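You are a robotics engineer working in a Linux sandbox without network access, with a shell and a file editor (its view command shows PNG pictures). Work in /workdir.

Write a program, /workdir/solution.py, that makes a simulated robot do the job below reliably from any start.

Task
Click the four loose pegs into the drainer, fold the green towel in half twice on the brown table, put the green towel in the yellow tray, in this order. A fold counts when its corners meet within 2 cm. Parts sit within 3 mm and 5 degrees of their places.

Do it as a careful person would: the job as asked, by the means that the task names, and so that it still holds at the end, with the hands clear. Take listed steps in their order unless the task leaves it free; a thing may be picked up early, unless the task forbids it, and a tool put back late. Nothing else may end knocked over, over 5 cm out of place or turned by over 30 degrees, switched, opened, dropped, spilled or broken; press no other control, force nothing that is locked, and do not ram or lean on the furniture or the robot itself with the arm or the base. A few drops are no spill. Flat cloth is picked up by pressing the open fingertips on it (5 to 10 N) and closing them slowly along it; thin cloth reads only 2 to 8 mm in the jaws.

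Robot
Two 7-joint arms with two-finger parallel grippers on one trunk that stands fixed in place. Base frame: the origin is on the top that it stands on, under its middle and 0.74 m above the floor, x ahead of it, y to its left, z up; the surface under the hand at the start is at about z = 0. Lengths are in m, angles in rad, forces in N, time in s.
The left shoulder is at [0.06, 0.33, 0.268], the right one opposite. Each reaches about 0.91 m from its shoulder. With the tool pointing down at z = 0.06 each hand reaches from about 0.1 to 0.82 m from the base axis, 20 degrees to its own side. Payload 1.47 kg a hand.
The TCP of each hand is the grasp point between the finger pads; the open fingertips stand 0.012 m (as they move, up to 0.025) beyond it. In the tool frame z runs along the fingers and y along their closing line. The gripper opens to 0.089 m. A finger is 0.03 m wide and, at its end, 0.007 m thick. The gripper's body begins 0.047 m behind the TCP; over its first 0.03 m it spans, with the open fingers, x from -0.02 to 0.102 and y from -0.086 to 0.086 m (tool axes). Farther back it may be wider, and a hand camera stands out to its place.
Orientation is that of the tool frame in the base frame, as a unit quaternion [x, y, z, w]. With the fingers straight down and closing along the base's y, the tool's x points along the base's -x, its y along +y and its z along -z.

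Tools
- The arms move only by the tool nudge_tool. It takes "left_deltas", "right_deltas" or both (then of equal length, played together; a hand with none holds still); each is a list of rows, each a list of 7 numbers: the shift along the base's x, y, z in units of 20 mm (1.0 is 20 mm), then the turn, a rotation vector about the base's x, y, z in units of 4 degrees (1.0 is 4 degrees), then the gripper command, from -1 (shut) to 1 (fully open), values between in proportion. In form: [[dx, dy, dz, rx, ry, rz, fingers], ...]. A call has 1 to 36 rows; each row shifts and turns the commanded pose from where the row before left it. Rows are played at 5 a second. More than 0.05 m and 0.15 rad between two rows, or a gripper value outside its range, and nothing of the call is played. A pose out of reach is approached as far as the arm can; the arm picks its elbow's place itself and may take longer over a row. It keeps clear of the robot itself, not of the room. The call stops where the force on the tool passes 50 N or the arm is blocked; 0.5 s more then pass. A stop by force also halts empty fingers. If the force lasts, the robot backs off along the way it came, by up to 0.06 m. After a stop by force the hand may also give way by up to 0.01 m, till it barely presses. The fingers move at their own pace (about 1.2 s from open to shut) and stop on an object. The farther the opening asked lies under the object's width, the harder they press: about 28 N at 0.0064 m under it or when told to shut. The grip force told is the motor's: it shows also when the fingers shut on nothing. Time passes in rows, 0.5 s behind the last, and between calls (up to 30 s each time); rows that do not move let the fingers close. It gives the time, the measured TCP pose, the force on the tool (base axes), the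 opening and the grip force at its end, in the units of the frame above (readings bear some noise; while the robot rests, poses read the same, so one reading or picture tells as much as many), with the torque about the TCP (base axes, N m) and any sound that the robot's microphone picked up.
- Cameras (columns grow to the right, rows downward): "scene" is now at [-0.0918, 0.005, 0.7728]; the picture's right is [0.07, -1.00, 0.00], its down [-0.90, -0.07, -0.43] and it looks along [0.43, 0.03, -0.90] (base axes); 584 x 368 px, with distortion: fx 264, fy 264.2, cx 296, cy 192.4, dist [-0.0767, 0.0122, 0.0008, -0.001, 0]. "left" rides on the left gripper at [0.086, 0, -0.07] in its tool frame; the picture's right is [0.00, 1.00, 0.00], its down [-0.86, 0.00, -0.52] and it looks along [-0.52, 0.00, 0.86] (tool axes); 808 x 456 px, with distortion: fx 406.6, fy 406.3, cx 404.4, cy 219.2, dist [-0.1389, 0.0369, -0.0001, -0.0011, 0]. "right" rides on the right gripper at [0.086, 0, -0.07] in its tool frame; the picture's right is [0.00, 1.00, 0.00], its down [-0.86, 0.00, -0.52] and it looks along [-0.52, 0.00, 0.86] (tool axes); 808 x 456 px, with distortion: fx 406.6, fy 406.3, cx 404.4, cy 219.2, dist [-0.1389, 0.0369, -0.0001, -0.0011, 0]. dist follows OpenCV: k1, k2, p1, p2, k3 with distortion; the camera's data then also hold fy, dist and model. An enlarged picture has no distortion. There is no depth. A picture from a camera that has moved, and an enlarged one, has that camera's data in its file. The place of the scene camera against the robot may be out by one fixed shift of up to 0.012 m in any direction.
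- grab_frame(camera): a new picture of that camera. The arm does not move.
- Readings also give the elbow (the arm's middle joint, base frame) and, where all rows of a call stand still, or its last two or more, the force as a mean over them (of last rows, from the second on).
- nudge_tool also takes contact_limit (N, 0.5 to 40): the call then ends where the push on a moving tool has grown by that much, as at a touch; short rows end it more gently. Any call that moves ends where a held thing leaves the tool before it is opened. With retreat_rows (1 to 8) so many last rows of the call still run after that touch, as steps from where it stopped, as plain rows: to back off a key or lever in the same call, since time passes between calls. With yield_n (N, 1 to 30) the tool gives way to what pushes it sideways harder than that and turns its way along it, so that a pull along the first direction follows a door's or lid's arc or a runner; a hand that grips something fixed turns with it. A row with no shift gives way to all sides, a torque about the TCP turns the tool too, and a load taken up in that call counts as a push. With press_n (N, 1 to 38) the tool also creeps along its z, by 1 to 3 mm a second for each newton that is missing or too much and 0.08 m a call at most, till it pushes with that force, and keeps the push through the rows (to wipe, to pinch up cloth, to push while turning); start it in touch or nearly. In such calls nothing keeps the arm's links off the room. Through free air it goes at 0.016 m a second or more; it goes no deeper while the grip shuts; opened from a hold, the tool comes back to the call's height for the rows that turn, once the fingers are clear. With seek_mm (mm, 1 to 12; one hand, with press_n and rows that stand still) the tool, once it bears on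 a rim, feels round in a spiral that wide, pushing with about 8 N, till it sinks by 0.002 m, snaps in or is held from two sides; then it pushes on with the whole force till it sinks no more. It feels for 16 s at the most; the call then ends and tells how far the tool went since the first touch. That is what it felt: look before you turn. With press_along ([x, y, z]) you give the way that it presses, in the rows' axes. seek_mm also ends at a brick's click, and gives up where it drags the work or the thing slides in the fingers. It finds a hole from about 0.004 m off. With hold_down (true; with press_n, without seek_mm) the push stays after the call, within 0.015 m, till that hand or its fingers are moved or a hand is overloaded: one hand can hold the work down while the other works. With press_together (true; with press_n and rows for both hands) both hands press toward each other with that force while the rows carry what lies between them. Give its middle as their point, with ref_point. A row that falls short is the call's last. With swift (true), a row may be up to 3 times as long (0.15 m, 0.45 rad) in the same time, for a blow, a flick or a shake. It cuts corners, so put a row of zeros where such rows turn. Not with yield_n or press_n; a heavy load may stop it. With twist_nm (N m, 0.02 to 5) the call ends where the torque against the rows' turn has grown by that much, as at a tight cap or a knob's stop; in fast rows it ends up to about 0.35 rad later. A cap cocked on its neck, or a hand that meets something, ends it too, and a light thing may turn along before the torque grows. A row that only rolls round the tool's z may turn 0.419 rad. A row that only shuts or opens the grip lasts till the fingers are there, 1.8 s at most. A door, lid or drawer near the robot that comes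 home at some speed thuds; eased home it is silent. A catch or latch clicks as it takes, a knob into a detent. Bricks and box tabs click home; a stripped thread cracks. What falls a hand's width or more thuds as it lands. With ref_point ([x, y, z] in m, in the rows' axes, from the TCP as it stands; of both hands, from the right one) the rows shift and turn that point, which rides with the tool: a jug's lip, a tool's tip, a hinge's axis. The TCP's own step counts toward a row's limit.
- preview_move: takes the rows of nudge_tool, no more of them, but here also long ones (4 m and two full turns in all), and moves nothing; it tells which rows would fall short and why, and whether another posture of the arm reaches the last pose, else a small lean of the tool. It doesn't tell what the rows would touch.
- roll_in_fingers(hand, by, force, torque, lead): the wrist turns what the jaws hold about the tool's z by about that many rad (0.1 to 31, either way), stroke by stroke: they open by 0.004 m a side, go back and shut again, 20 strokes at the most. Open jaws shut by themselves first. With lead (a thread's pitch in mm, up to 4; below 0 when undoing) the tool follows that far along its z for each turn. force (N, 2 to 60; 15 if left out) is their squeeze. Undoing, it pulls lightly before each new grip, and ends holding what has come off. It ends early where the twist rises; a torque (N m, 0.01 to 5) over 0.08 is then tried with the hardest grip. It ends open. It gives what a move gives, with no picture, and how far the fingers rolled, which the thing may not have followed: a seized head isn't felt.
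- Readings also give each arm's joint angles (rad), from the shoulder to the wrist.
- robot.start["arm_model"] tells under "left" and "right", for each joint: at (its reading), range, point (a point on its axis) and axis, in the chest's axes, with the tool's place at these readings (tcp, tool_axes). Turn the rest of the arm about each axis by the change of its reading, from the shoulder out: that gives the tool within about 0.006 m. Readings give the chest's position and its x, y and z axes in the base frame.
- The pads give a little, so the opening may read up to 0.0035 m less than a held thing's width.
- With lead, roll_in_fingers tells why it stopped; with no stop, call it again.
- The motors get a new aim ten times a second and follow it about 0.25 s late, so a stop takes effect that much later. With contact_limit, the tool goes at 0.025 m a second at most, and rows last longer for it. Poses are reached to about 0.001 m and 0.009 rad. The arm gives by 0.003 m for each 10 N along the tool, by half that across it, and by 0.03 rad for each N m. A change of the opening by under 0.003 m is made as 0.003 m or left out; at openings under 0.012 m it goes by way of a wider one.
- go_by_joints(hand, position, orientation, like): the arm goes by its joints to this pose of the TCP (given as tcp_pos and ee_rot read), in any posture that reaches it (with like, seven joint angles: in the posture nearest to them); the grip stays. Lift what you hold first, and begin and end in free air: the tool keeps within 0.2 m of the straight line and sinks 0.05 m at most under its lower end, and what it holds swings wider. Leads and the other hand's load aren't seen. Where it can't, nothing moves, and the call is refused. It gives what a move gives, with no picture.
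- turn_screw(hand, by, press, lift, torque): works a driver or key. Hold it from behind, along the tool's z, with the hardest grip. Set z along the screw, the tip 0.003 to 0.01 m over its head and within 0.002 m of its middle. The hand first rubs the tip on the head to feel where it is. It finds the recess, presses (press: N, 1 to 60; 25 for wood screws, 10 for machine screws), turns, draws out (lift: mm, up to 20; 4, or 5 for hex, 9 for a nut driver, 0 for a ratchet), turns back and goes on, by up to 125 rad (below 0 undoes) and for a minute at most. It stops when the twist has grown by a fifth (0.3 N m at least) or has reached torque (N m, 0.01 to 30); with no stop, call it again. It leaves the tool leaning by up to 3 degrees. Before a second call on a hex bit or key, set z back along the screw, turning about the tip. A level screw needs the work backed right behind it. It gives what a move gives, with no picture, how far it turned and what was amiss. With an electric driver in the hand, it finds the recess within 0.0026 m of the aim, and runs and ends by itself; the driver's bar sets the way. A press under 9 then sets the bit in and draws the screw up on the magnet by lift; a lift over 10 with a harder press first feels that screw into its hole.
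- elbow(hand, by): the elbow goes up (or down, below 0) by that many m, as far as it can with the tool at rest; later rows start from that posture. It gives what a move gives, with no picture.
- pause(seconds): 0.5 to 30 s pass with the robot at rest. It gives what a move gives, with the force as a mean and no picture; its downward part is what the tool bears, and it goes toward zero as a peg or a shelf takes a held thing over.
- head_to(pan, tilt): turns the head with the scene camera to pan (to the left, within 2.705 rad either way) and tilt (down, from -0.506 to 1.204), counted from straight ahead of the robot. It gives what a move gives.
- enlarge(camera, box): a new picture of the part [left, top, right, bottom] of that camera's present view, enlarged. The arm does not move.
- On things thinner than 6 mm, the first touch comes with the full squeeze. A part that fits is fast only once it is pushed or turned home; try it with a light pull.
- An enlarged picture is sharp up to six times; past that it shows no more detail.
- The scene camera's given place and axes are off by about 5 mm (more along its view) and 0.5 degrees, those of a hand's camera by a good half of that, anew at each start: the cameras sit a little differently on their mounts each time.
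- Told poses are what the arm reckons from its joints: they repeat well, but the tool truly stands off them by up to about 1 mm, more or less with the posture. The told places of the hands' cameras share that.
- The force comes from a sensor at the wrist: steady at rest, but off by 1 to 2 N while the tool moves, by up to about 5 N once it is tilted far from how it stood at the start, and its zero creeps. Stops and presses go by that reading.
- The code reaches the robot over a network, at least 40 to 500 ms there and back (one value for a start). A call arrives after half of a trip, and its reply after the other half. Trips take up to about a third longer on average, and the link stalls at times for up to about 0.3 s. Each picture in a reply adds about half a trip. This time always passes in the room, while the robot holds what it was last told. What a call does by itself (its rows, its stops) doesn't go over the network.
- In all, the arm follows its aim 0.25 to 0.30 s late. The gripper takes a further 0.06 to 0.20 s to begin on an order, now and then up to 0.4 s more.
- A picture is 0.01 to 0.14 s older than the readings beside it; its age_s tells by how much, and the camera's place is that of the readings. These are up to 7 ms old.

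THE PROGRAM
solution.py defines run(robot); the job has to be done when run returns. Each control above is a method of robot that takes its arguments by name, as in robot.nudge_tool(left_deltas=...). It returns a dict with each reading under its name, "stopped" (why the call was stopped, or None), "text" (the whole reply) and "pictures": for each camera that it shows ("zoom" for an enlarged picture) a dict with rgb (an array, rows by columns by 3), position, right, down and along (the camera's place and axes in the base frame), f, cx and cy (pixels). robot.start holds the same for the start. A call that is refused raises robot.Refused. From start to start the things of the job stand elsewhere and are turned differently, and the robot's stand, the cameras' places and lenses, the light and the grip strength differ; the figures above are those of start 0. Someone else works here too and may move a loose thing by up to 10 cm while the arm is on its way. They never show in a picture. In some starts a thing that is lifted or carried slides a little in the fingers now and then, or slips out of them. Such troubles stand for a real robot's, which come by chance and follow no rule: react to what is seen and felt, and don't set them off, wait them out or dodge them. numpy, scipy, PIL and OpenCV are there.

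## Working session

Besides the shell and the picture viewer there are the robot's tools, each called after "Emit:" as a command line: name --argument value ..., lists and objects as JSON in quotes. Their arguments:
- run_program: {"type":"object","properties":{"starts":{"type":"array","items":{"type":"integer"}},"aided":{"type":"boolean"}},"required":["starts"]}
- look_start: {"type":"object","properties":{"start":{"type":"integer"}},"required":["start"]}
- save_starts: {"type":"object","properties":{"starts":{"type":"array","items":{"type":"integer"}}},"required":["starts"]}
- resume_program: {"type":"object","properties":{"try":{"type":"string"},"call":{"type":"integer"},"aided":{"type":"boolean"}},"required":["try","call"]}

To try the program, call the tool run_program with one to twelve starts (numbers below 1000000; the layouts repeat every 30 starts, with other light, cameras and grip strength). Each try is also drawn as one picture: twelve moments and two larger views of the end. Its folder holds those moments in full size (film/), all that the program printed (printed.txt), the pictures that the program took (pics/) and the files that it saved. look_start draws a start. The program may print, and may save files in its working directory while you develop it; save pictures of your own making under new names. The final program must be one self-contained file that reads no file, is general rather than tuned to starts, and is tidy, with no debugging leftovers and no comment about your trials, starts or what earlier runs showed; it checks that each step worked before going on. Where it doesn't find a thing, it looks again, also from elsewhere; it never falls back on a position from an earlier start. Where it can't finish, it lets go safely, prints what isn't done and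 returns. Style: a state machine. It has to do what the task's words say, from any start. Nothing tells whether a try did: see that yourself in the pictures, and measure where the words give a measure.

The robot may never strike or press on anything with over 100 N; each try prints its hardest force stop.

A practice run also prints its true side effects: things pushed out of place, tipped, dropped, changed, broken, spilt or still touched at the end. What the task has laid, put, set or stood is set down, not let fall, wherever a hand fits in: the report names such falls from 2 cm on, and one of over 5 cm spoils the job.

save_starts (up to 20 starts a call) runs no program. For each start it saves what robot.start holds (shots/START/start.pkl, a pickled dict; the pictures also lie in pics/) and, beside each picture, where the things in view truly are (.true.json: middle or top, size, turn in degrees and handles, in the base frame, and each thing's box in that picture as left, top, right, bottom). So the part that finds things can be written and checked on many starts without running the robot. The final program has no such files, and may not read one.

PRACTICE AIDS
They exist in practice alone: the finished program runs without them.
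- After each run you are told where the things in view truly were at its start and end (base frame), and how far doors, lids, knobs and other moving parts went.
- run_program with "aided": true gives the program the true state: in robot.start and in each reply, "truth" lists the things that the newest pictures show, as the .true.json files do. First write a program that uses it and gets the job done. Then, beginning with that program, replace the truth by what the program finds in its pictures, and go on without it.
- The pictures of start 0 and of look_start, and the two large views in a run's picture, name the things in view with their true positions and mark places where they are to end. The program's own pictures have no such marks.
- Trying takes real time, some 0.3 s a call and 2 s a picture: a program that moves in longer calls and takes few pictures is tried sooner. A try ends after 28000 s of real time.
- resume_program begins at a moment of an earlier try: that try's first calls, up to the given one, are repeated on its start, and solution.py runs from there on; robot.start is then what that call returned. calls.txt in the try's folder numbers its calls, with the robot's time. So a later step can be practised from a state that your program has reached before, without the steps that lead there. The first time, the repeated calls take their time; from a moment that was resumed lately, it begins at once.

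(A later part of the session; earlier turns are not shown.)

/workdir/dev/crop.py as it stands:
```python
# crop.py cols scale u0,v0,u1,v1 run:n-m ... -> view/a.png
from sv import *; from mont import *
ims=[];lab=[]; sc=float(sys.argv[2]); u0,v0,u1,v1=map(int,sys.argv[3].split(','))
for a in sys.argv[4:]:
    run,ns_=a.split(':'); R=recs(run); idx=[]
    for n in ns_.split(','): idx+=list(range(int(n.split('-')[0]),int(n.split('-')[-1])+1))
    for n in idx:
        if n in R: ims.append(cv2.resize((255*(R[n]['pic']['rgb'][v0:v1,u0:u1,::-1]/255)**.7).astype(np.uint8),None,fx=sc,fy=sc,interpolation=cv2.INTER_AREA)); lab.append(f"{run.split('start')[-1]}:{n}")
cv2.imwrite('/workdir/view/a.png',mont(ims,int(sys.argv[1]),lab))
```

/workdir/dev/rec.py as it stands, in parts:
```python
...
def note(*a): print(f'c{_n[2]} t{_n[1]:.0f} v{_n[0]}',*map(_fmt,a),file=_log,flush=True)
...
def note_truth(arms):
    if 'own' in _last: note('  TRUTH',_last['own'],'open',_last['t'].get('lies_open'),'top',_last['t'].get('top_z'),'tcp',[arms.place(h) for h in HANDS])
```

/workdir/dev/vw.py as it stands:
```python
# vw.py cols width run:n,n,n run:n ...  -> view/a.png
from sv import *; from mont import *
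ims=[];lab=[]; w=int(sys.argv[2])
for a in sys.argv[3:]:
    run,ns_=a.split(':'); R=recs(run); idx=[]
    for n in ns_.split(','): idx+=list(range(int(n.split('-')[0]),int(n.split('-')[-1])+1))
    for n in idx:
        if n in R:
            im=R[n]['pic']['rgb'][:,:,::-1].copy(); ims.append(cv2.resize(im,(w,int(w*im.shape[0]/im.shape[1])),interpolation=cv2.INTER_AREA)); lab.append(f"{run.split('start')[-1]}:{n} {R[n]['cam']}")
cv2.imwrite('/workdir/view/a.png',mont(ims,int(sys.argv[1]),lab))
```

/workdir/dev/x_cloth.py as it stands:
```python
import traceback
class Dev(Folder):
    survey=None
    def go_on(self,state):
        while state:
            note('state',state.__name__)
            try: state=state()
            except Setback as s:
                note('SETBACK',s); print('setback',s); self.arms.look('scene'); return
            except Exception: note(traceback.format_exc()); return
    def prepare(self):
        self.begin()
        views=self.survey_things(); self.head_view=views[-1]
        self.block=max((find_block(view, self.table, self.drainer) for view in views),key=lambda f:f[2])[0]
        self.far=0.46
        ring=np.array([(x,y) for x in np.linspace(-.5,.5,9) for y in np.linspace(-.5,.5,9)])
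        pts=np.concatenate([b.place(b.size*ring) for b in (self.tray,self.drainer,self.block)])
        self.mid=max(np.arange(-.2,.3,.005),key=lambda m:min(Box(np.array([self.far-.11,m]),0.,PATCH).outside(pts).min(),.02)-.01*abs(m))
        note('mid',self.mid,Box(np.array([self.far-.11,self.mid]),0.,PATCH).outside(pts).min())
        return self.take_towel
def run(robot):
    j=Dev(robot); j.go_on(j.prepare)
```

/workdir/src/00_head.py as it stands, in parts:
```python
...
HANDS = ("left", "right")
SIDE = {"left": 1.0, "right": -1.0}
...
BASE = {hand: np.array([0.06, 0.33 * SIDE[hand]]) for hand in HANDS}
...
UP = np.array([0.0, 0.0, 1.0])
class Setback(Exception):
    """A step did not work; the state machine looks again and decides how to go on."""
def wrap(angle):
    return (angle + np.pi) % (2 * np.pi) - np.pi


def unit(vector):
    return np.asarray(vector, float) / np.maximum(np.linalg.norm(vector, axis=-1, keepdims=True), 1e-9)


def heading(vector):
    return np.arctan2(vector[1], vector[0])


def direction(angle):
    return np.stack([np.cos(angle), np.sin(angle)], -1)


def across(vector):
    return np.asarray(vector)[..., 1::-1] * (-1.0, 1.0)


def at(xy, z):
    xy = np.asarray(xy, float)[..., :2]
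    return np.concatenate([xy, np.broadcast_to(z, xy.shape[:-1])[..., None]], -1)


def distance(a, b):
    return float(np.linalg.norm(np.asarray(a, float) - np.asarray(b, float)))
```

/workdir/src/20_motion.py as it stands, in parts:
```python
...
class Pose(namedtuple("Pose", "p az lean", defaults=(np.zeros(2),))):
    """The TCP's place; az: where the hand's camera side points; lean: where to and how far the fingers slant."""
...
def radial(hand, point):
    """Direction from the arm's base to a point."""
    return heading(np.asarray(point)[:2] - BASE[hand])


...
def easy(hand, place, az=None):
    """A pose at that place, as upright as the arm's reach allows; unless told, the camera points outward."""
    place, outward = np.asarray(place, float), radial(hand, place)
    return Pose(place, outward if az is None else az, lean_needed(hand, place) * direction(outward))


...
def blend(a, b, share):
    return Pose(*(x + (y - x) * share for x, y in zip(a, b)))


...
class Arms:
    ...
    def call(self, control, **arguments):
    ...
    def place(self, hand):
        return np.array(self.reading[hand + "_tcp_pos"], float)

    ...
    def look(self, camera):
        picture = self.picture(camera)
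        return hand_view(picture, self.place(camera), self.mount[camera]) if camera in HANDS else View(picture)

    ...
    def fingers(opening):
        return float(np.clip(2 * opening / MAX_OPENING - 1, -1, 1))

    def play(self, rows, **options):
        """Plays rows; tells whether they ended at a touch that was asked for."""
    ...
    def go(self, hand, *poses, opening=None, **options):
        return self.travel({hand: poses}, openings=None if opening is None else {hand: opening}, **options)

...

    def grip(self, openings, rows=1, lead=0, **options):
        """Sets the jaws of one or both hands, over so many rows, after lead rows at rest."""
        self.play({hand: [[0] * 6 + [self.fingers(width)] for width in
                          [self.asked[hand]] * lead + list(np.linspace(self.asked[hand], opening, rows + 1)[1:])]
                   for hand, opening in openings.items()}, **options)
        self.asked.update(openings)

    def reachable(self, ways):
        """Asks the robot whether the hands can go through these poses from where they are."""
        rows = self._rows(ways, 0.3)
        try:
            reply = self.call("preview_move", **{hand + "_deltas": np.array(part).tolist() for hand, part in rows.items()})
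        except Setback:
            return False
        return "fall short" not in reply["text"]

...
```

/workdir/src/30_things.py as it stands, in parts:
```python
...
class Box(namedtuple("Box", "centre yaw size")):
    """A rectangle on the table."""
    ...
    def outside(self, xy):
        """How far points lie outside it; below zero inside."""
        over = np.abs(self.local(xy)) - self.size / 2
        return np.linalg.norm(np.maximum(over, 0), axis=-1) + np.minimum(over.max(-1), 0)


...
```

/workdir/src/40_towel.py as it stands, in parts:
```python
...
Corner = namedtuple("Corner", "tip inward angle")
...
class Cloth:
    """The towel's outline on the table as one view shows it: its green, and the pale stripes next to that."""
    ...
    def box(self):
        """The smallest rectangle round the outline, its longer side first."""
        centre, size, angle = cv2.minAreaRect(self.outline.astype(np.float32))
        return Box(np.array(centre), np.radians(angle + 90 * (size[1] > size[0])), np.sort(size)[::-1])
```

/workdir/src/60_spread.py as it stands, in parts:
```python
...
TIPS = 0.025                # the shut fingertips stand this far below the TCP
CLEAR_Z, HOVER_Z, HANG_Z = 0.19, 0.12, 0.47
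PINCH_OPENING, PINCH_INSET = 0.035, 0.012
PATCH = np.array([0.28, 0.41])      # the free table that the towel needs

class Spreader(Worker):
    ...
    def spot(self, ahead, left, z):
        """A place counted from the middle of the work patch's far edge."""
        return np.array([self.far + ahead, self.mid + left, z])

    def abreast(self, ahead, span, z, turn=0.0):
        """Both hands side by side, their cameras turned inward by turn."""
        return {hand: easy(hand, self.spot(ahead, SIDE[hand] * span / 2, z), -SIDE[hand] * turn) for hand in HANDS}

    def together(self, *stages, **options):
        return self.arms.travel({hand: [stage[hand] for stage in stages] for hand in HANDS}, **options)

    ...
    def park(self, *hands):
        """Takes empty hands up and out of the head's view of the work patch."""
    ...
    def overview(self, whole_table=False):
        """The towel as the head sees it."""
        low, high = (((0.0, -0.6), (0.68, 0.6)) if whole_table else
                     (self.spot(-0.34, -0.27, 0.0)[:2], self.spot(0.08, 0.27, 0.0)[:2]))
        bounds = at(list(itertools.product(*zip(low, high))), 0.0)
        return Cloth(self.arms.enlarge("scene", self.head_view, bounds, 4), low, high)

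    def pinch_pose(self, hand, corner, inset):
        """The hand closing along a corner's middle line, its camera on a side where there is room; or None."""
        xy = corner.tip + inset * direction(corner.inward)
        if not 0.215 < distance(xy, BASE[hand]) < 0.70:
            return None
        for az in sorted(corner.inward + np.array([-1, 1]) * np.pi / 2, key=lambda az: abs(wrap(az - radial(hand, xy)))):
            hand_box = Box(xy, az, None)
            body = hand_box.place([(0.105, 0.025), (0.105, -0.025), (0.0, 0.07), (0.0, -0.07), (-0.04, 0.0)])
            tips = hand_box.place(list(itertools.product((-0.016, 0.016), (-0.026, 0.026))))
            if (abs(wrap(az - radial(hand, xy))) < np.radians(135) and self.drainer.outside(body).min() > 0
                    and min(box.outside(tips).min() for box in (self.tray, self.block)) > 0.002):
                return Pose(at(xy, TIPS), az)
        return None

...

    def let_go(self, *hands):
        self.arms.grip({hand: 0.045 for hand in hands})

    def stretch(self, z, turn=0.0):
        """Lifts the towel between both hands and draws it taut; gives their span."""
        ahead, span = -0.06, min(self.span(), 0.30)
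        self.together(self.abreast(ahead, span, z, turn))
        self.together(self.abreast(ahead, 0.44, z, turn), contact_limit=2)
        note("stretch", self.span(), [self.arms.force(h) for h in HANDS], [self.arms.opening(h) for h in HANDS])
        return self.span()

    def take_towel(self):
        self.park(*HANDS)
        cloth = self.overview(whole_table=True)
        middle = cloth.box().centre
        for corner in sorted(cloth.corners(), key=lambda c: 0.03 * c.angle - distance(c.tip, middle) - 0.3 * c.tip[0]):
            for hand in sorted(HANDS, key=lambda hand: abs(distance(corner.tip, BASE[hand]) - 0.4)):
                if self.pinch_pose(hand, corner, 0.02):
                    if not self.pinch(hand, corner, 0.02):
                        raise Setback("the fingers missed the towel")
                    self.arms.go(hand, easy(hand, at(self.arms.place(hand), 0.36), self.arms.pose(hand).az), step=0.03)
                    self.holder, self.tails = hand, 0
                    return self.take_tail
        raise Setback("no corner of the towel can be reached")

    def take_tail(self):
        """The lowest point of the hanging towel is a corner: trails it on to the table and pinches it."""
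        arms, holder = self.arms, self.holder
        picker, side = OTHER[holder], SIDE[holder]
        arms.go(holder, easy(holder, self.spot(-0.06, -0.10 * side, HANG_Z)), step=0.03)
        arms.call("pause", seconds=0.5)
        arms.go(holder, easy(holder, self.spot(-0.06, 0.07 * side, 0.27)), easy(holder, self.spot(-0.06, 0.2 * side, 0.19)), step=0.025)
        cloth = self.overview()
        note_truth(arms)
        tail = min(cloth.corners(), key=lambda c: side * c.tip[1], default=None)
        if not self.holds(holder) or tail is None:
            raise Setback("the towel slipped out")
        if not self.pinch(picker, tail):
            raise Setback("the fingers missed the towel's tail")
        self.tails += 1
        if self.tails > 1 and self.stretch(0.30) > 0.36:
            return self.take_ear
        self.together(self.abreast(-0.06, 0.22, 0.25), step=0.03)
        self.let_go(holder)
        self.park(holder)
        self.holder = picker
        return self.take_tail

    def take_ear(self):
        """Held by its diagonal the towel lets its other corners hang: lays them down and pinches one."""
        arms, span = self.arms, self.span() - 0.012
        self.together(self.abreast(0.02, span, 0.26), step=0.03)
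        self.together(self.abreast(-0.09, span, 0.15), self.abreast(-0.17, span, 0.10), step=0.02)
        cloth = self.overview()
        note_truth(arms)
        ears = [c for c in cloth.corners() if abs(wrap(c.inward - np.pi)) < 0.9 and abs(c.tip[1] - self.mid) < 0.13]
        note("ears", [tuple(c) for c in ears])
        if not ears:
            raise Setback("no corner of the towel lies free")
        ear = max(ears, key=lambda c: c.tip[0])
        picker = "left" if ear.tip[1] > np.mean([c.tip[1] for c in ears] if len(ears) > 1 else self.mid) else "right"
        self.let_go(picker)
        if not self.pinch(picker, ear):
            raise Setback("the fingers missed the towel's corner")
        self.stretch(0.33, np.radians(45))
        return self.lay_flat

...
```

View /workdir/view/a.png

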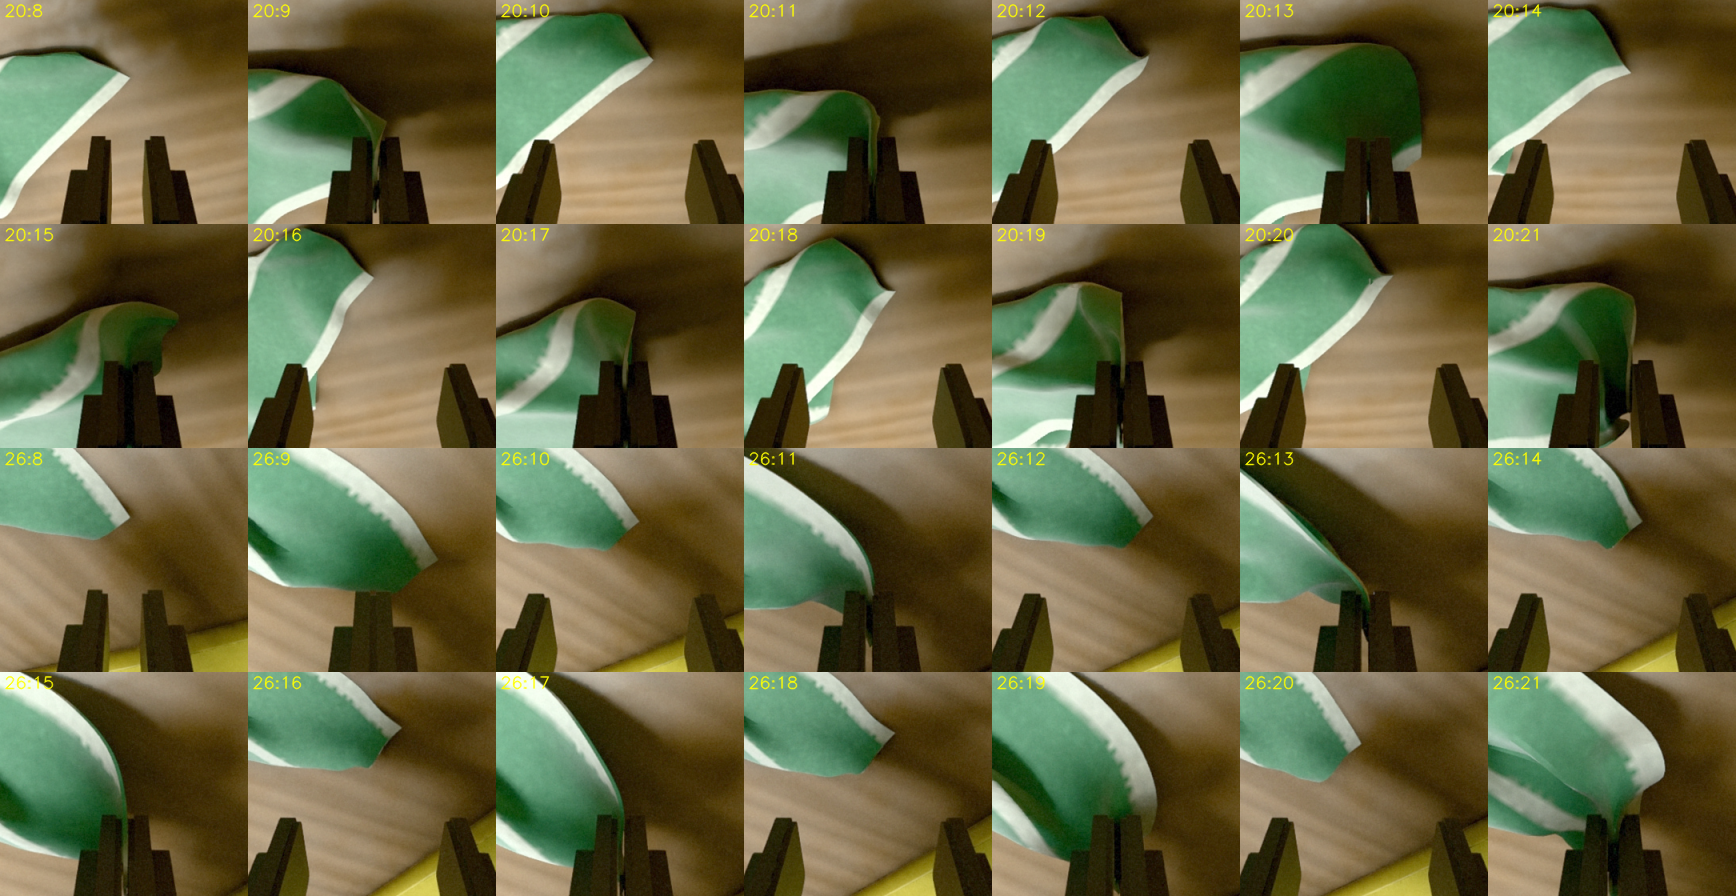

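```bash
cd /workdir
python - <<'EOF'
p='/workdir/src/60_spread.py'; s=open(p).read()
a=s.index("    def pinch_pose"); b=s.index("    def let_go")
s=s[:a]+'''    def pinch_pose(self, hand, corner, grip=ONE_LAYER):
        """The hand closing along a corner's middle line, its camera on a side where there is room; or None.

        It leans so that the outer finger sweeps the table while the inner one rests on the cloth."""
        xy = corner.tip + grip.inset * direction(corner.inward)
        if not 0.215 < distance(xy, BASE[hand]) < 0.70:
            return None
        for az in sorted(corner.inward + np.array([-1, 1]) * np.pi / 2, key=lambda az: abs(wrap(az - radial(hand, xy)))):
            hand_box = Box(xy, az, None)
            body = hand_box.place([(0.105, 0.025), (0.105, -0.025), (0.0, 0.07), (0.0, -0.07), (-0.04, 0.0)])
            tips = hand_box.place(list(itertools.product((-0.016, 0.016), (-0.036, 0.036))))
            if (abs(wrap(az - radial(hand, xy))) < np.radians(135) and self.drainer.outside(body).min() > 0
                    and min(box.outside(tips).min() for box in (self.tray, self.block)) > 0.002):
                return Pose(at(xy, TIPS), az, np.radians(grip.lean) * direction(corner.inward))
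        return None

    def holds(self, hand):
        return self.arms.asked[hand] == 0 and self.arms.opening(hand) > 0.0014

    def close_look(self, hand, near, reach=0.09):
        return Cloth(self.arms.look(hand), near - reach, near + reach, 0.001)

    def hover(self, hand, pose, opening):
        arms, start = self.arms, self.arms.pose(hand)
        way = [easy(hand, at(start.p, max(start.p[2], CLEAR_Z)), start.az), easy(hand, at(pose.p, CLEAR_Z), pose.az)]
        arms.go(hand, *way[:2 * (distance(start.p[:2], pose.p[:2]) > 0.05)], pose._replace(p=at(pose.p, HOVER_Z)),
                opening=opening)

    def nip(self, hand, pose, grip):
        """Presses the open fingertips on the cloth and closes them slowly; tells whether they hold it."""
        arms = self.arms
        arms.go(hand, pose._replace(p=at(pose.p, 0.08)), pose._replace(p=at(pose.p, 0.04)), step=0.03, opening=grip.opening)
        arms.go(hand, pose._replace(p=at(pose.p, 0.012)), contact_limit=4, slack=0.02)
        z = arms.place(hand)[2]
        arms.close_slowly(hand, press_n=8, press_along=[0, 0, -1])
        note("pinched", hand, "touch", z, arms.place(hand), "w", arms.opening(hand))
        return self.holds(hand)

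    def pinch(self, hand, corner):
        """Pinches a corner of the towel, after a close look at it; gives the corner as it lay."""
        for _ in range(3):
            pose = self.pinch_pose(hand, corner)
            if pose is None:
                break
            self.hover(hand, pose, ONE_LAYER.opening)
            near = [c for c in self.close_look(hand, corner.tip).corners(0.03)
                    if distance(c.tip, corner.tip) < 0.045 and abs(wrap(c.inward - corner.inward)) < 1.0]
            note("pinch", hand, "coarse", tuple(corner), "fine", [tuple(c) for c in near])
            corner = min(near, key=lambda c: distance(c.tip, corner.tip) + 0.02 * c.angle, default=None)
            pose = corner and self.pinch_pose(hand, corner)
            if pose is None:
                break
            if self.nip(hand, pose, ONE_LAYER):
                return corner
            self.let_go(hand)
        raise Setback("a corner of the towel could not be pinched")

'''+s[b:]
s=s.replace("PINCH_OPENING, PINCH_INSET = 0.035, 0.012\n",'''Grip = namedtuple("Grip", "opening inset lean")
ONE_LAYER, TWO_LAYERS, FOUR_LAYERS = Grip(0.05, 0.02, 2.0), Grip(0.055, 0.022, 4.0), Grip(0.065, 0.026, 7.0)
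HEAP = Grip(0.06, 0.03, 0.0)
''')
s=s.replace("self.arms.grip({hand: 0.045 for hand in hands})","self.arms.grip({hand: 0.05 for hand in hands})")
a=s.index("    def take_towel"); b=s.index("    def take_tail")
s=s[:a]+'''    def take_towel(self):
        self.park(*HANDS)
        cloth = self.overview(whole_table=True)
        middle = cloth.box().centre
        for corner in sorted(cloth.corners(), key=lambda c: -distance(c.tip, middle) - 0.3 * c.tip[0]):
            corner = corner._replace(inward=heading(middle - corner.tip))
            for hand in sorted(HANDS, key=lambda hand: abs(distance(corner.tip, BASE[hand]) - 0.4)):
                pose = self.pinch_pose(hand, corner, HEAP)
                if pose:
                    self.hover(hand, pose, HEAP.opening)
                    if not self.nip(hand, pose, HEAP):
                        raise Setback("the fingers missed the towel")
                    self.arms.go(hand, easy(hand, at(pose.p, 0.36), pose.az), step=0.03)
                    self.holder, self.tails = hand, 0
                    return self.take_tail
        raise Setback("no corner of the towel can be reached")

'''+s[b:]
s=s.replace('''        if not self.pinch(picker, tail):
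            raise Setback("the fingers missed the towel's tail")
''','''        self.pinch(picker, tail)
''').replace('''        if not self.pinch(picker, ear):
            raise Setback("the fingers missed the towel's corner")
''','''        self.pinch(picker, ear)
''').replace('''        arms.call("pause", seconds=0.5)
''','')
s=s.replace("self.stretch(0.30) > 0.36","self.stretch(0.30) > 0.345")
open(p,'w').write(s)
p='/workdir/src/20_motion.py'; s=open(p).read()
a=s.index("    def grip("); b=s.index("    def reachable")
s=s[:a]+'''    def grip(self, openings):
        self.asked.update(openings)
        self.play({hand: [[0] * 6 + [self.fingers(opening)]] for hand, opening in openings.items()})

    def close_slowly(self, hand, **options):
        widths = [*np.arange(self.asked[hand], 0.0125, -0.007), 0.0]
        self.asked[hand] = 0.0
        self.play({hand: [[0] * 6 + [self.fingers(width)] for width in widths]}, **options)

'''+s[b:]
open(p,'w').write(s)
EOF
cat > src/65_fold.py <<'EOF'
# ---------------------------------------------------------------- the job: folding the towel
class Folder(Spreader):
    """The states that fold the towel twice and lay it in the tray."""

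    def far_corner(self, cloth, hand, near, reach):
        """The corner at the far edge on that hand's side."""
        inward = -SIDE[hand] * 0.75 * np.pi
        found = [c for c in cloth.corners(0.03) if abs(wrap(c.inward - inward)) < 0.6 and distance(c.tip, near) < reach]
        if not found:
            raise Setback("a far corner of the towel does not lie free")
        return min(found, key=lambda c: c.tip @ direction(inward))

    def take_edge(self):
        cloth = self.overview()
        note_truth(self.arms)
        note("flat", tuple(cloth.box()), cloth.area, [tuple(c) for c in cloth.corners()])
        corners = {hand: self.far_corner(cloth, hand, self.spot(0.0, SIDE[hand] * 0.17, 0.0)[:2], 0.1) for hand in HANDS}
        for hand in HANDS:
            self.pinch(hand, corners[hand])
        return self.fold_once

    def fold_once(self):
        """Hangs the towel from one long edge, lays its lower half and brings the held corners on to the lying ones."""
        arms, span, turn = self.arms, self.span() - 0.004, np.radians(45)
        self.together(self.abreast(-0.04, span, 0.16, turn), self.abreast(-0.04, span, 0.31, turn),
                      self.abreast(0.06, span, 0.29, turn), step=0.03)
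        arms.call("pause", seconds=0.5)
        self.overview()
        note_truth(arms)
        self.together(*(self.abreast(ahead, span, z, turn) for ahead, z in
                        ((0.06, 0.275), (-0.03, 0.21), (-0.155, 0.165), (-0.125, 0.135), (-0.05, 0.075))), step=0.02)
        tips = {}
        for hand in HANDS:
            near = self.spot(0.0, SIDE[hand] * 0.17, 0.0)[:2]
            tips[hand] = self.far_corner(self.close_look(hand, near), hand, near, 0.07).tip
        note_truth(arms)
        note("tips", tips)
        ahead = -across(unit(tips["left"] - tips["right"]))
        middle = (tips["left"] + tips["right"]) / 2 - 0.016 * ahead
        stages = [{hand: easy(hand, at(middle + SIDE[hand] * span / 2 * across(ahead) - short * ahead, z),
                              heading(ahead) - SIDE[hand] * turn) for hand in HANDS} for short, z in ((0.005, 0.045), (0.0, 0.033))]
        self.together(*stages, step=0.01, slack=0.002)
        arms.look("left"), arms.look("right")
        note_truth(arms)
        self.let_go(*HANDS)
        self.park(*HANDS)
        return self.fold_twice

    def strip_end(self, hand, near, inward, grip):
        """The middle of the folded towel's end, from close by."""
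        self.hover(hand, self.pinch_pose(hand, Corner(near, inward, 0.0), grip), grip.opening)
        view = self.arms.look(hand)
        self.arms.go(hand, easy(hand, at(near + 0.03 * direction(self.arms.pose(hand).az), 0.2), self.arms.pose(hand).az))
        cloth = self.close_look(hand, near, 0.13)
        frame = Box(near, inward, None)
        local = frame.local(cloth.outline)
        sides = local[(local[:, 0] > 0.02) & (local[:, 0] < 0.06), 1]
        middle = (sides.max() + sides.min()) / 2
        end = local[(np.abs(local[:, 1] - middle) < 0.045) & (local[:, 0] < 0.04)]
        slope, offset = np.polyfit(end[:, 1] - middle, end[:, 0], 1)
        note("end", frame.place((offset, middle)), slope, "width", np.ptp(sides))
        return Corner(frame.place((offset, middle)), inward - np.arctan(slope), np.pi)

    def fold_twice(self):
        arms = self.arms
        cloth = self.overview()
        strip = cloth.box()
        note_truth(arms)
        note("strip", tuple(strip), cloth.area)
        hand = self.holder = min(HANDS, key=lambda hand: distance(BASE[hand], self.tray.centre))
        along = direction(strip.yaw) * np.sign(direction(strip.yaw)[1]) * SIDE[hand]
        goal = self.strip_end(hand, strip.centre + strip.size[0] / 2 * along, heading(-along), TWO_LAYERS)
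        end = self.strip_end(hand, strip.centre - strip.size[0] / 2 * along, heading(along), TWO_LAYERS)
        start = self.pinch_pose(hand, end, TWO_LAYERS)
        if not self.nip(hand, start, TWO_LAYERS):
            raise Setback("the fingers missed the towel's end")
        finish = Pose(at(goal.tip + (TWO_LAYERS.inset + 0.002) * direction(goal.inward), 0.037),
                      start.az + wrap(goal.inward + np.pi - end.inward))
        rise = 0.4 * distance(start.p, finish.p)
        arc = [blend(start, finish, (1 - np.cos(angle)) / 2) for angle in np.linspace(0, np.pi, 11)]
        arms.go(hand, *[pose._replace(p=pose.p + rise * np.sin(angle) * UP)
                        for pose, angle in zip(arc, np.linspace(0, np.pi, 11))][1:6], step=0.015)
        self.overview()
        note_truth(arms)
        arms.go(hand, *[pose._replace(p=pose.p + rise * np.sin(angle) * UP)
                        for pose, angle in zip(arc, np.linspace(0, np.pi, 11))][6:], step=0.015)
        arms.look(hand)
        note_truth(arms)
        self.let_go(hand)
        self.park(hand)
        return self.carry

    def carry(self):
        cloth = self.overview()
        note_truth(self.arms)
        note("folded", tuple(cloth.box()), cloth.area)
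        return None
EOF
python dev/build.py dev/rec.py dev/x_cloth.py && python dev/mock.py 5 | tail -8
```

```text
c0 t0 v0 state prepare
c10 t0 v5 mid 0.025 0.01858
c10 t0 v5 state take_towel
c16 t0 v6 pinched right touch 0.012 [0.3249,0.0028,0.012] w 0.002
c17 t0 v6 state take_tail
c22 t0 v8 pinch left coarse ([0.207,0.0955] -1.328 2.612) fine ()
c22 t0 v8 SETBACK a corner of the towel could not be pinched
```

Emit:
run_program --starts '[5,13,20,22]' --aided true

```text
start 5: the program ran to its end; ended at 189 s after 78 calls; force stops 0; side effects: tea towel is still touched; picture: runs/023_start5/film.png
truly, at the start (base frame, m): drainer peg middle [0.024, 0.204, 0.061], turned -99.0 degrees; drainer peg middle [0.073, 0.196, 0.061], turned -99.0 degrees; drainer peg middle [0.015, 0.155, 0.061], turned -99.0 degrees; drainer peg middle [0.065, 0.147, 0.061], turned -99.0 degrees; green towel middle [0.206, 0.015, 0.023], its own corners [[0.101, 0.026, 0.001], [0.182, -0.026, 0.001], [0.337, 0.004, 0.001], [0.233, -0.034, 0.02]], 20% lying open; brown table top [0.285, 0.02, 0.0], turned 90.0 degrees; yellow tray top [0.292, -0.316, 0.004], turned 80.0 degrees; glassware drainer middle [0.225, 0.305, 0.064], turned -90.0 degrees
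truly, at the end (base frame, m): drainer peg middle [0.024, 0.204, 0.061], turned -99.0 degrees; drainer peg middle [0.073, 0.196, 0.061], turned -99.0 degrees; drainer peg middle [0.015, 0.155, 0.061], turned -99.0 degrees; drainer peg middle [0.065, 0.147, 0.061], turned -99.0 degrees; green towel middle [0.372, 0.024, 0.016], its own corners [[0.415, -0.13, 0.052], [0.398, -0.141, 0.001], [0.426, 0.205, 0.001], [0.411, 0.182, 0.051]], 47% lying open; brown table top [0.285, 0.02, 0.0], turned 90.0 degrees; yellow tray top [0.292, -0.316, 0.004], turned 80.0 degrees; glassware drainer middle [0.225, 0.305, 0.064], turned -90.0 degrees; yellow tray middle [0.292, -0.316, 0.011], turned -100.0 degrees; peg block middle [0.044, 0.175, 0.01], turned -99.0 degrees
setback a far corner of the towel does not lie free

start 13: the program ran to its end; ended at 173 s after 77 calls; force stops 0; side effects: tea towel is still touched; picture: runs/023_start13/film.png
truly, at the start (base frame, m): drainer peg middle [0.007, 0.182, 0.061], turned -99.0 degrees; drainer peg middle [0.057, 0.174, 0.061], turned -99.0 degrees; drainer peg middle [-0.001, 0.132, 0.061], turned -99.0 degrees; drainer peg middle [0.048, 0.124, 0.061], turned -99.0 degrees; green towel middle [0.22, -0.077, 0.025], its own corners [[0.113, -0.133, 0.001], [0.209, -0.131, 0.001], [0.339, -0.073, 0.001], [0.244, -0.117, 0.02]], 19% lying open; brown table top [0.285, -0.08, 0.0], turned 90.0 degrees; yellow tray top [0.273, -0.448, 0.004], turned 80.0 degrees; glassware drainer middle [0.225, 0.205, 0.064], turned -90.0 degrees; yellow tray middle [0.273, -0.448, 0.011], turned -100.0 degrees
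truly, at the end (base frame, m): drainer peg middle [0.007, 0.182, 0.061], turned -99.0 degrees; drainer peg middle [0.057, 0.174, 0.061], turned -99.0 degrees; drainer peg middle [-0.001, 0.132, 0.061], turned -99.0 degrees; drainer peg middle [0.048, 0.124, 0.061], turned -99.0 degrees; green towel middle [0.378, -0.086, 0.016], its own corners [[0.413, 0.077, 0.078], [0.432, 0.079, 0.016], [0.42, -0.277, 0.01], [0.41, -0.241, 0.051]], 45% lying open; brown table top [0.285, -0.08, 0.0], turned 90.0 degrees; yellow tray top [0.273, -0.448, 0.004], turned 80.0 degrees; glassware drainer middle [0.225, 0.205, 0.064], turned -90.0 degrees; yellow tray middle [0.273, -0.448, 0.011], turned -100.0 degrees; peg block middle [0.028, 0.153, 0.01], turned -99.0 degrees
setback a far corner of the towel does not lie free

start 20: the program ran to its end; ended at 31 s after 17 calls; force stops 0; side effects: tea towel is still touched; picture: runs/023_start20/film.png
truly, at the start (base frame, m): drainer peg middle [0.034, 0.163, 0.061], turned -79.0 degrees; drainer peg middle [0.083, 0.172, 0.061], turned -79.0 degrees; drainer peg middle [0.043, 0.113, 0.061], turned -79.0 degrees; drainer peg middle [0.092, 0.123, 0.061], turned -79.0 degrees; green towel middle [0.223, 0.011, 0.02], its own corners [[0.119, -0.006, 0.001], [0.211, -0.045, 0.001], [0.344, -0.012, 0.001], [0.256, -0.032, 0.036]], 20% lying open; brown table top [0.285, -0.08, 0.0], turned 90.0 degrees; yellow tray top [0.301, -0.403, 0.004], turned 105.0 degrees; glassware drainer middle [0.225, 0.205, 0.064], turned -90.0 degrees; yellow tray middle [0.301, -0.403, 0.011], turned -75.0 degrees; peg block middle [0.063, 0.143, 0.01], turned -79.0 degrees
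truly, at the end (base frame, m): drainer peg middle [0.034, 0.163, 0.061], turned -79.0 degrees; drainer peg middle [0.083, 0.172, 0.061], turned -79.0 degrees; drainer peg middle [0.043, 0.113, 0.061], turned -79.0 degrees; drainer peg middle [0.092, 0.123, 0.061], turned -79.0 degrees; green towel middle [0.235, 0.009, 0.016], its own corners [[0.119, -0.006, 0.001], [0.21, -0.045, 0.001], [0.373, -0.017, 0.001], [0.284, -0.04, 0.009]], 23% lying open; brown table top [0.285, -0.08, 0.0], turned 90.0 degrees; yellow tray top [0.301, -0.403, 0.004], turned 105.0 degrees; glassware drainer middle [0.225, 0.205, 0.064], turned -90.0 degrees; peg block middle [0.063, 0.143, 0.01], turned -79.0 degrees; yellow tray middle [0.301, -0.403, 0.011], turned -75.0 degrees
setback the fingers missed the towel

start 22: the program ran to its end; ended at 150 s after 75 calls; force stops 0; side effects: none; picture: runs/023_start22/film.png
truly, at the start (base frame, m): drainer peg middle [0.021, 0.176, 0.061], turned -109.0 degrees; drainer peg middle [0.068, 0.16, 0.061], turned -109.0 degrees; drainer peg middle [0.004, 0.129, 0.061], turned -109.0 degrees; drainer peg middle [0.051, 0.113, 0.061], turned -109.0 degrees; green towel middle [0.251, -0.082, 0.021], its own corners [[0.157, -0.08, 0.001], [0.245, -0.133, 0.001], [0.377, -0.077, 0.001], [0.288, -0.132, 0.003]], 20% lying open; brown table top [0.285, -0.08, 0.0], turned 90.0 degrees; yellow tray top [0.291, -0.394, 0.004], turned 115.0 degrees; glassware drainer middle [0.225, 0.205, 0.064], turned -90.0 degrees
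truly, at the end (base frame, m): drainer peg middle [0.021, 0.176, 0.061], turned -109.0 degrees; drainer peg middle [0.068, 0.16, 0.061], turned -109.0 degrees; drainer peg middle [0.004, 0.129, 0.061], turned -109.0 degrees; drainer peg middle [0.051, 0.113, 0.061], turned -109.0 degrees; green towel middle [0.371, -0.004, 0.007], its own corners [[0.445, 0.157, 0.001], [0.413, 0.014, 0.004], [0.331, -0.099, 0.013], [0.304, 0.038, 0.003]], 48% lying open; brown table top [0.285, -0.08, 0.0], turned 90.0 degrees; yellow tray top [0.291, -0.394, 0.004], turned 115.0 degrees; yellow tray middle [0.291, -0.394, 0.011], turned -65.0 degrees; glassware drainer middle [0.225, 0.205, 0.064], turned -90.0 degrees; peg block middle [0.036, 0.145, 0.01], turned -109.0 degrees
setback a far corner of the towel does not lie free
```

```bash
cd /workdir; for d in runs/023_*; do echo == $d; grep -v "state\|mid\| pinch " $d/log.txt | sed 's/ tcp .*//; s/0\.\([0-9]\)/.\1/g' | cut -c1-210; done
```

```text
== runs/023_start13
c16 t31 v6 pinched right touch .0289 [.3093,-.0736,.0302] w .0048
c21 t41 v7   TRUTH [[.352,-.04,.001],[.413,-.115,.001],[.388,-.284,.166],[.34,-.284,.146]] open .21 top .188
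c26 t56 v8 pinched left touch .026 [.3686,-.049,.0271] w .0033
c33 t71 v9   TRUTH [[.396,.123,.182],[.483,.055,.044],[.453,-.147,.014],[.369,-.014,.001]] open .26 top .186
c38 t87 v10 pinched right touch .0241 [.4571,-.1261,.0265] w .0024
c41 t93 v10 stretch .4172 ([.2,-1.8,-.1] [.2,1.6,-.1]) (.0029 .0024)
c44 t99 v11   TRUTH [[.285,.124,.092],[.462,-.015,.013],[.302,-.283,.099],[.383,-.143,.001]] open .5 top .099
c44 t99 v11 ears (([.465,-.005] -3.027 1.596) ([.3795,-.1355] 2.682 2.471))
c50 t116 v12 pinched left touch .0236 [.4383,-.0194,.0252] w .0035
c53 t121 v12 stretch .3236 ([.2,-1.8,-.2] [.2,1.6,-.3]) (.0035 .0024)
c55 t123 v13   TRUTH [[.474,.112,.053],[.533,.075,.289],[.538,-.23,.3],[.503,-.25,.048]] open .2 top .3
c60 t134 v14   TRUTH [[.425,.125,.005],[.311,.097,.012],[.304,-.223,.048],[.434,-.245,.001]] open .68 top .048
c60 t134 v14 flat ([.3383,-.0571] 1.615 [.3768,.197]) .06879 (([.42,.1345] -2.263 1.681) ([.2325,.1165] -.6168 1.78) ([.4305,-.2375] 2.304 1.814) ([.249,-.236] .4671 1.998))
c65 t148 v15 pinched left touch .0237 [.4123,.1091,.0254] w .0024
c70 t162 v16 pinched right touch .0237 [.4267,-.2161,.0255] w .0029
c73 t167 v17   TRUTH [[.524,.077,.292],[.494,.087,.039],[.488,-.267,.039],[.518,-.243,.263]] open .22 top .292
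c76 t172 v19 SETBACK a far corner of the towel does not lie free
== runs/023_start20
c16 t30 v6 pinched right touch .0262 [.3207,-.0136,.0285] w 0
c16 t30 v6 SETBACK the fingers missed the towel
== runs/023_start22
c16 t30 v6 pinched right touch .0259 [.3574,-.0653,.0294] w .0053
c21 t40 v7   TRUTH [[.313,-.051,.001],[.474,-.016,.004],[.364,-.272,.163],[.319,-.281,.145]] open .26 top .18
c26 t51 v8 pinched left touch .0239 [.4263,-.0258,.0261] w .0027
c33 t66 v9   TRUTH [[.363,.19,.001],[.435,.135,.185],[.407,-.096,.019],[.414,-.056,.002]] open .26 top .196
c38 t76 v10 pinched right touch .0239 [.3914,-.0794,.027] w .0088
c41 t80 v10 stretch .309 ([-.1,-2.7,-.4] [-.1,2.6,.6]) (.0023 .0023)
c47 t93 v11   TRUTH [[.345,.054,.001],[.438,-.075,.001],[.435,-.248,.19],[.427,-.11,.019]] open .32 top .19
c52 t104 v12 pinched left touch .0248 [.3904,.0488,.0269] w .0044
c55 t109 v12 stretch .3639 ([-.3,-1.4,-.1] [-.1,1.5,.3]) (.004 .0021)
c58 t115 v13   TRUTH [[.254,.11,.053],[.384,.088,.001],[.32,-.239,.099],[.431,-.137,.001]] open .4 top .1
c58 t115 v13 ears (([.462,-.1085] -3.007 2.283) ([.45,-.149] 2.502 2.36))
c64 t131 v14 pinched left touch .0238 [.4337,-.1234,.0257] w .0036
c67 t136 v14 stretch .1975 ([-.3,-1.,-.3] [.1,1.5,.3]) (.0032 .0021)
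c69 t138 v15   TRUTH [[.446,.156,.001],[.432,.011,.004],[.553,-.119,.302],[.548,.026,.273]] open .26 top .306
c74 t149 v16   TRUTH [[.445,.157,.001],[.413,.014,.004],[.331,-.099,.013],[.304,.038,.003]] open .48 top .028
c74 t149 v16 flat ([.3878,.0138] 1.663 [.2916,.2454]) .05168 (([.498,.1555] -2.55 1.743) ([.261,.097] -.5566 1.851) ([.45,.166] -1.199 1.965) ([.4935,-.0575] 2.469 2.017) ([.3285,-.137] 2.026 2.12) ([.285,-.122
c74 t149 v16 SETBACK a far corner of the towel does not lie free
== runs/023_start5
c16 t37 v6 pinched left touch .0232 [.3251,.0151,.0266] w .0048
c21 t49 v7   TRUTH [[.489,-.103,.001],[.429,.018,.001],[.415,.222,.165],[.492,.138,.02]] open .28 top .183
c26 t65 v8 pinched right touch .0242 [.4917,-.0798,.0268] w .0027
c33 t81 v9   TRUTH [[.402,-.175,.171],[.448,-.095,.007],[.431,.12,.001],[.388,-.034,.001]] open .3 top .179
c38 t97 v10 pinched left touch .0239 [.3906,.1075,.0257] w .0027
c41 t104 v10 stretch .3787 ([.1,-2.8,-.2] [-.4,3.,.3]) (.0024 .0027)
c44 t109 v11   TRUTH [[.292,-.159,.081],[.415,-.024,.001],[.328,.206,.098],[.356,.117,.002]] open .41 top .098
c44 t109 v11 ears (([.366,.1195] -2.934 1.991) ([.441,-.0065] -2.827 2.39) ([.4365,-.047] 2.632 2.39))
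c50 t128 v12 pinched right touch .0235 [.4022,-.0043,.0258] w .0031
c53 t133 v12 stretch .2853 ([-.2,-2.1,-.1] [0.,2.,-.1]) (.0024 .0027)
c55 t136 v13   TRUTH [[.491,-.126,.059],[.522,-.122,.274],[.561,.141,.297],[.511,.234,.107]] open .22 top .3
c60 t148 v14   TRUTH [[.413,-.131,.001],[.291,-.121,.002],[.303,.129,.026],[.368,.232,.001]] open .61 top .046
c60 t148 v14 flat ([.3339,.0437] 1.605 [.3798,.1885]) .06193 (([.246,.205] -.5224 1.574) ([.246,-.143] .6775 1.773) ([.378,.235] -2.084 1.884) ([.4245,-.1325] 2.212 2.05))
c65 t163 v15 pinched left touch .0238 [.3584,.213,.0259] w .0027
c70 t175 v16 pinched right touch .0238 [.4042,-.1071,.0257] w .0024
c74 t182 v17   TRUTH [[.525,-.129,.267],[.481,-.143,.065],[.466,.204,.044],[.522,.183,.265]] open .21 top .285
c77 t188 v19 SETBACK a far corner of the towel does not lie free
```

```bash
cd /workdir/dev && python vw.py 5 380 023_start13:7,9,11,13,14,17-20 023_start5:7,9,11,13,14,17-20 023_start22:7,9,11,13,15,16 023_start20:7
```

```text
(no output)
```

View /workdir/view/a.png

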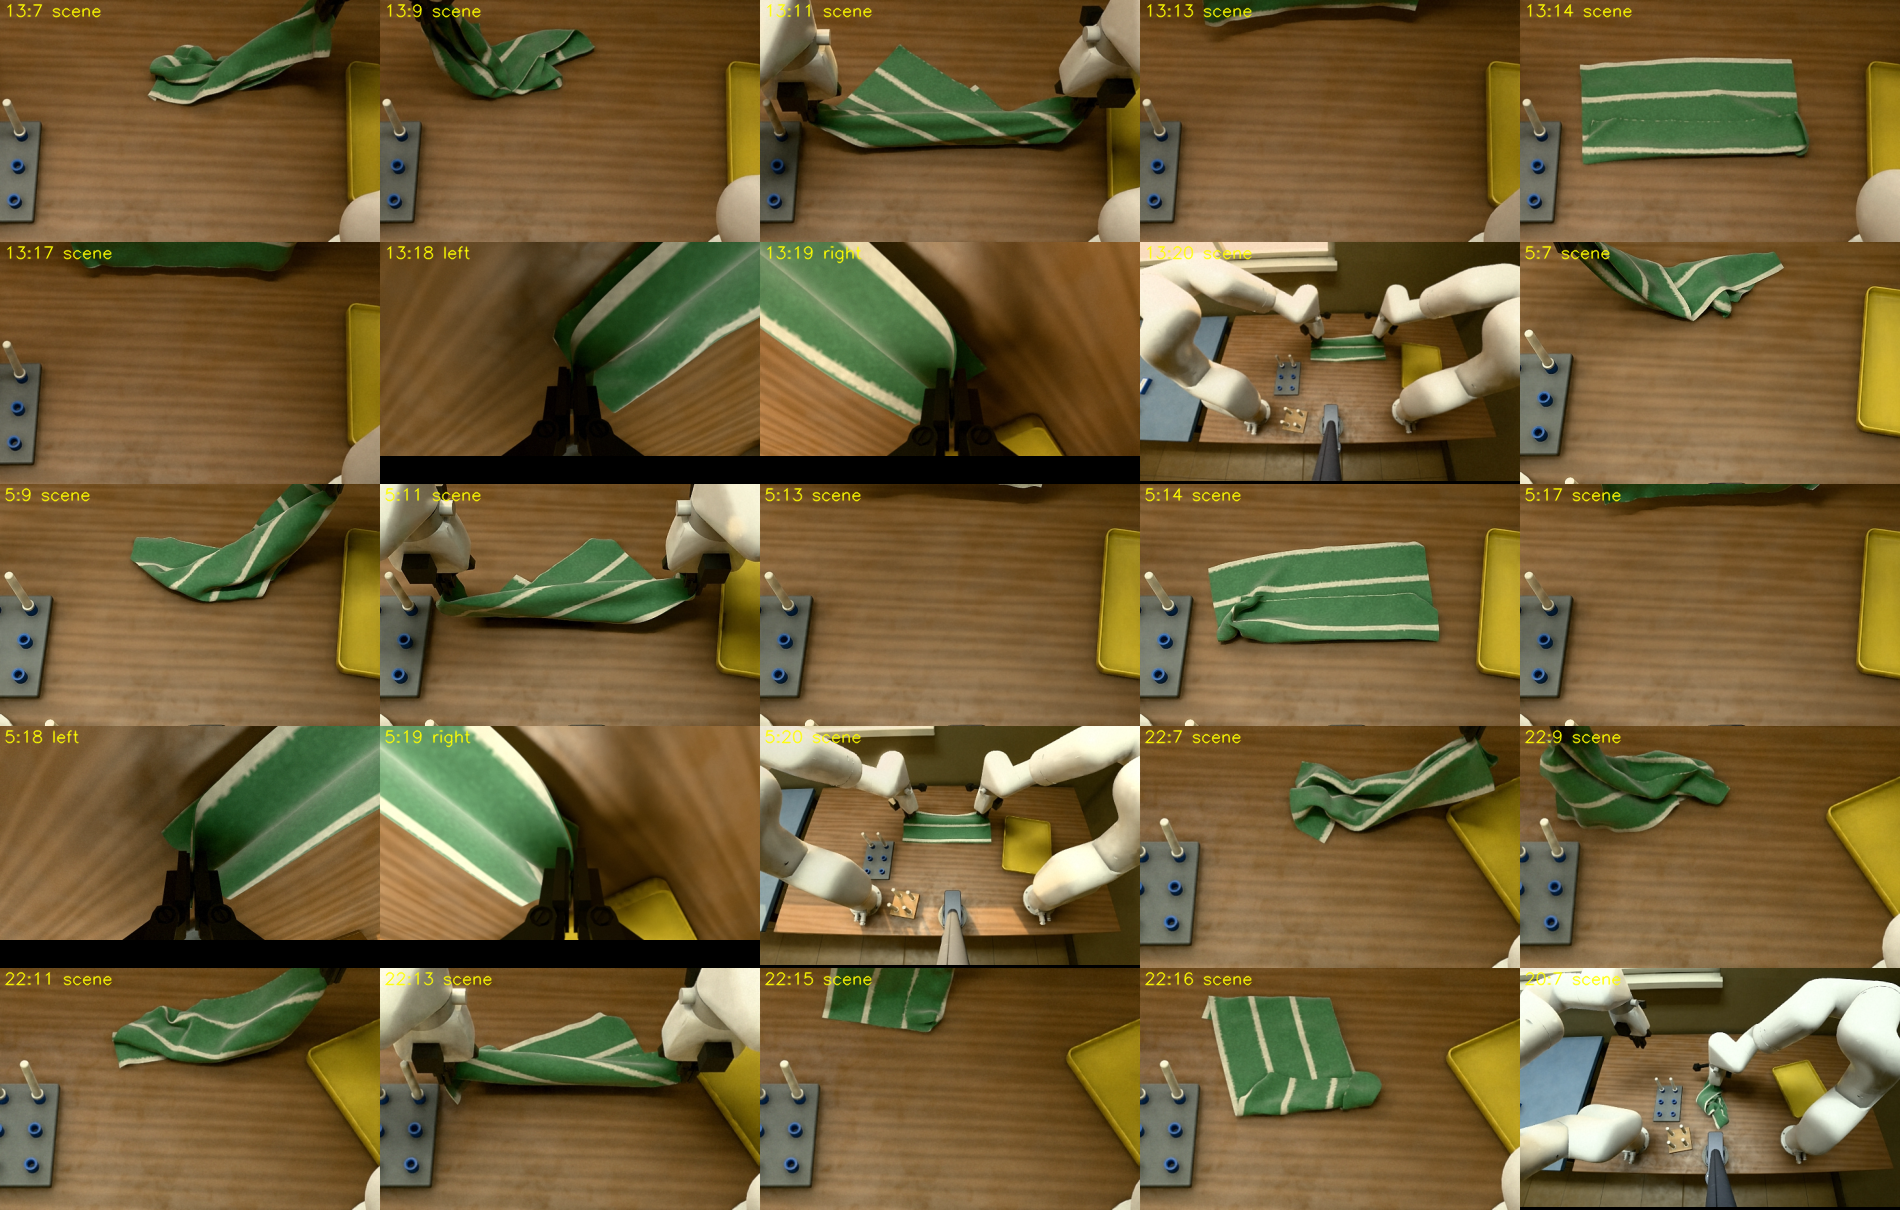

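```bash
cd /workdir && grep -i "own\|corners" runs/009_start0/printed.txt | tail -3 | cut -c1-250; tail -4 runs/009_start0/printed.txt | cut -c1-250; for s in 13 5; do grep -h " pinch " runs/023_start$s/log.txt | tail -2 | cut -c1-200; done
```

```text
   corners [[0.346, -0.102, 0.361], [0.33, 0.141, 0.375], [0.34, 0.118, 0.035], [0.316, -0.119, 0.07]] open 0.09 top 0.392
   corners [[0.179, -0.108, 0.005], [0.159, 0.138, 0.01], [0.418, 0.117, 0.001], [0.461, -0.143, 0.001]] open 0.75 top 0.025
   corners [[0.149, -0.107, 0.013], [0.154, 0.136, 0.011], [0.418, 0.117, 0.001], [0.461, -0.143, 0.001]] open 0.8 top 0.025
t=119.8 real=3.5 both stop=None | left p=[0.1593, 0.1382, 0.0354] F=[-0.1, 0.1, -0.1] w=0.0299 gf=0.1 | right p=[0.1601, -0.0821, 0.0358] F=[0.1, -0.1, 0.1] w=0.0299 gf=0.0 
t=121.0 real=2.9 both stop=None | left p=[0.1603, 0.1577, 0.0995] F=[-0.1, -0.7, -0.5] w=0.0299 gf=0.0 | right p=[0.1598, -0.0831, 0.0994] F=[-0.2, -0.3, 0.2] w=0.0299 gf=0.0 
t=123.7 real=2.6 both stop=None | left p=[0.2998, 0.3008, 0.3009] F=[-0.1, 0.0, -0.1] w=0.0299 gf=0.1 | right p=[0.3004, -0.2999, 0.3004] F=[0.2, -0.1, 0.1] w=0.0299 gf=0.1 
   corners [[0.149, -0.107, 0.013], [0.154, 0.136, 0.011], [0.418, 0.117, 0.001], [0.461, -0.143, 0.001]] open 0.8 top 0.025
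c62 t137 v15 pinch left coarse ([0.42,0.1345] -2.279 1.701) fine (([0.422,0.1255] -2.214 1.703))
c67 t151 v16 pinch right coarse ([0.4305,-0.2375] 2.299 1.851) fine (([0.4405,-0.2315] 2.425 1.784))
c62 t151 v15 pinch left coarse ([0.378,0.235] -2.088 1.9) fine (([0.367,0.231] -2.085 1.815))
c67 t166 v16 pinch right coarse ([0.4245,-0.1325] 2.18 2.099) fine (([0.4165,-0.1245] 2.327 2.096))
```

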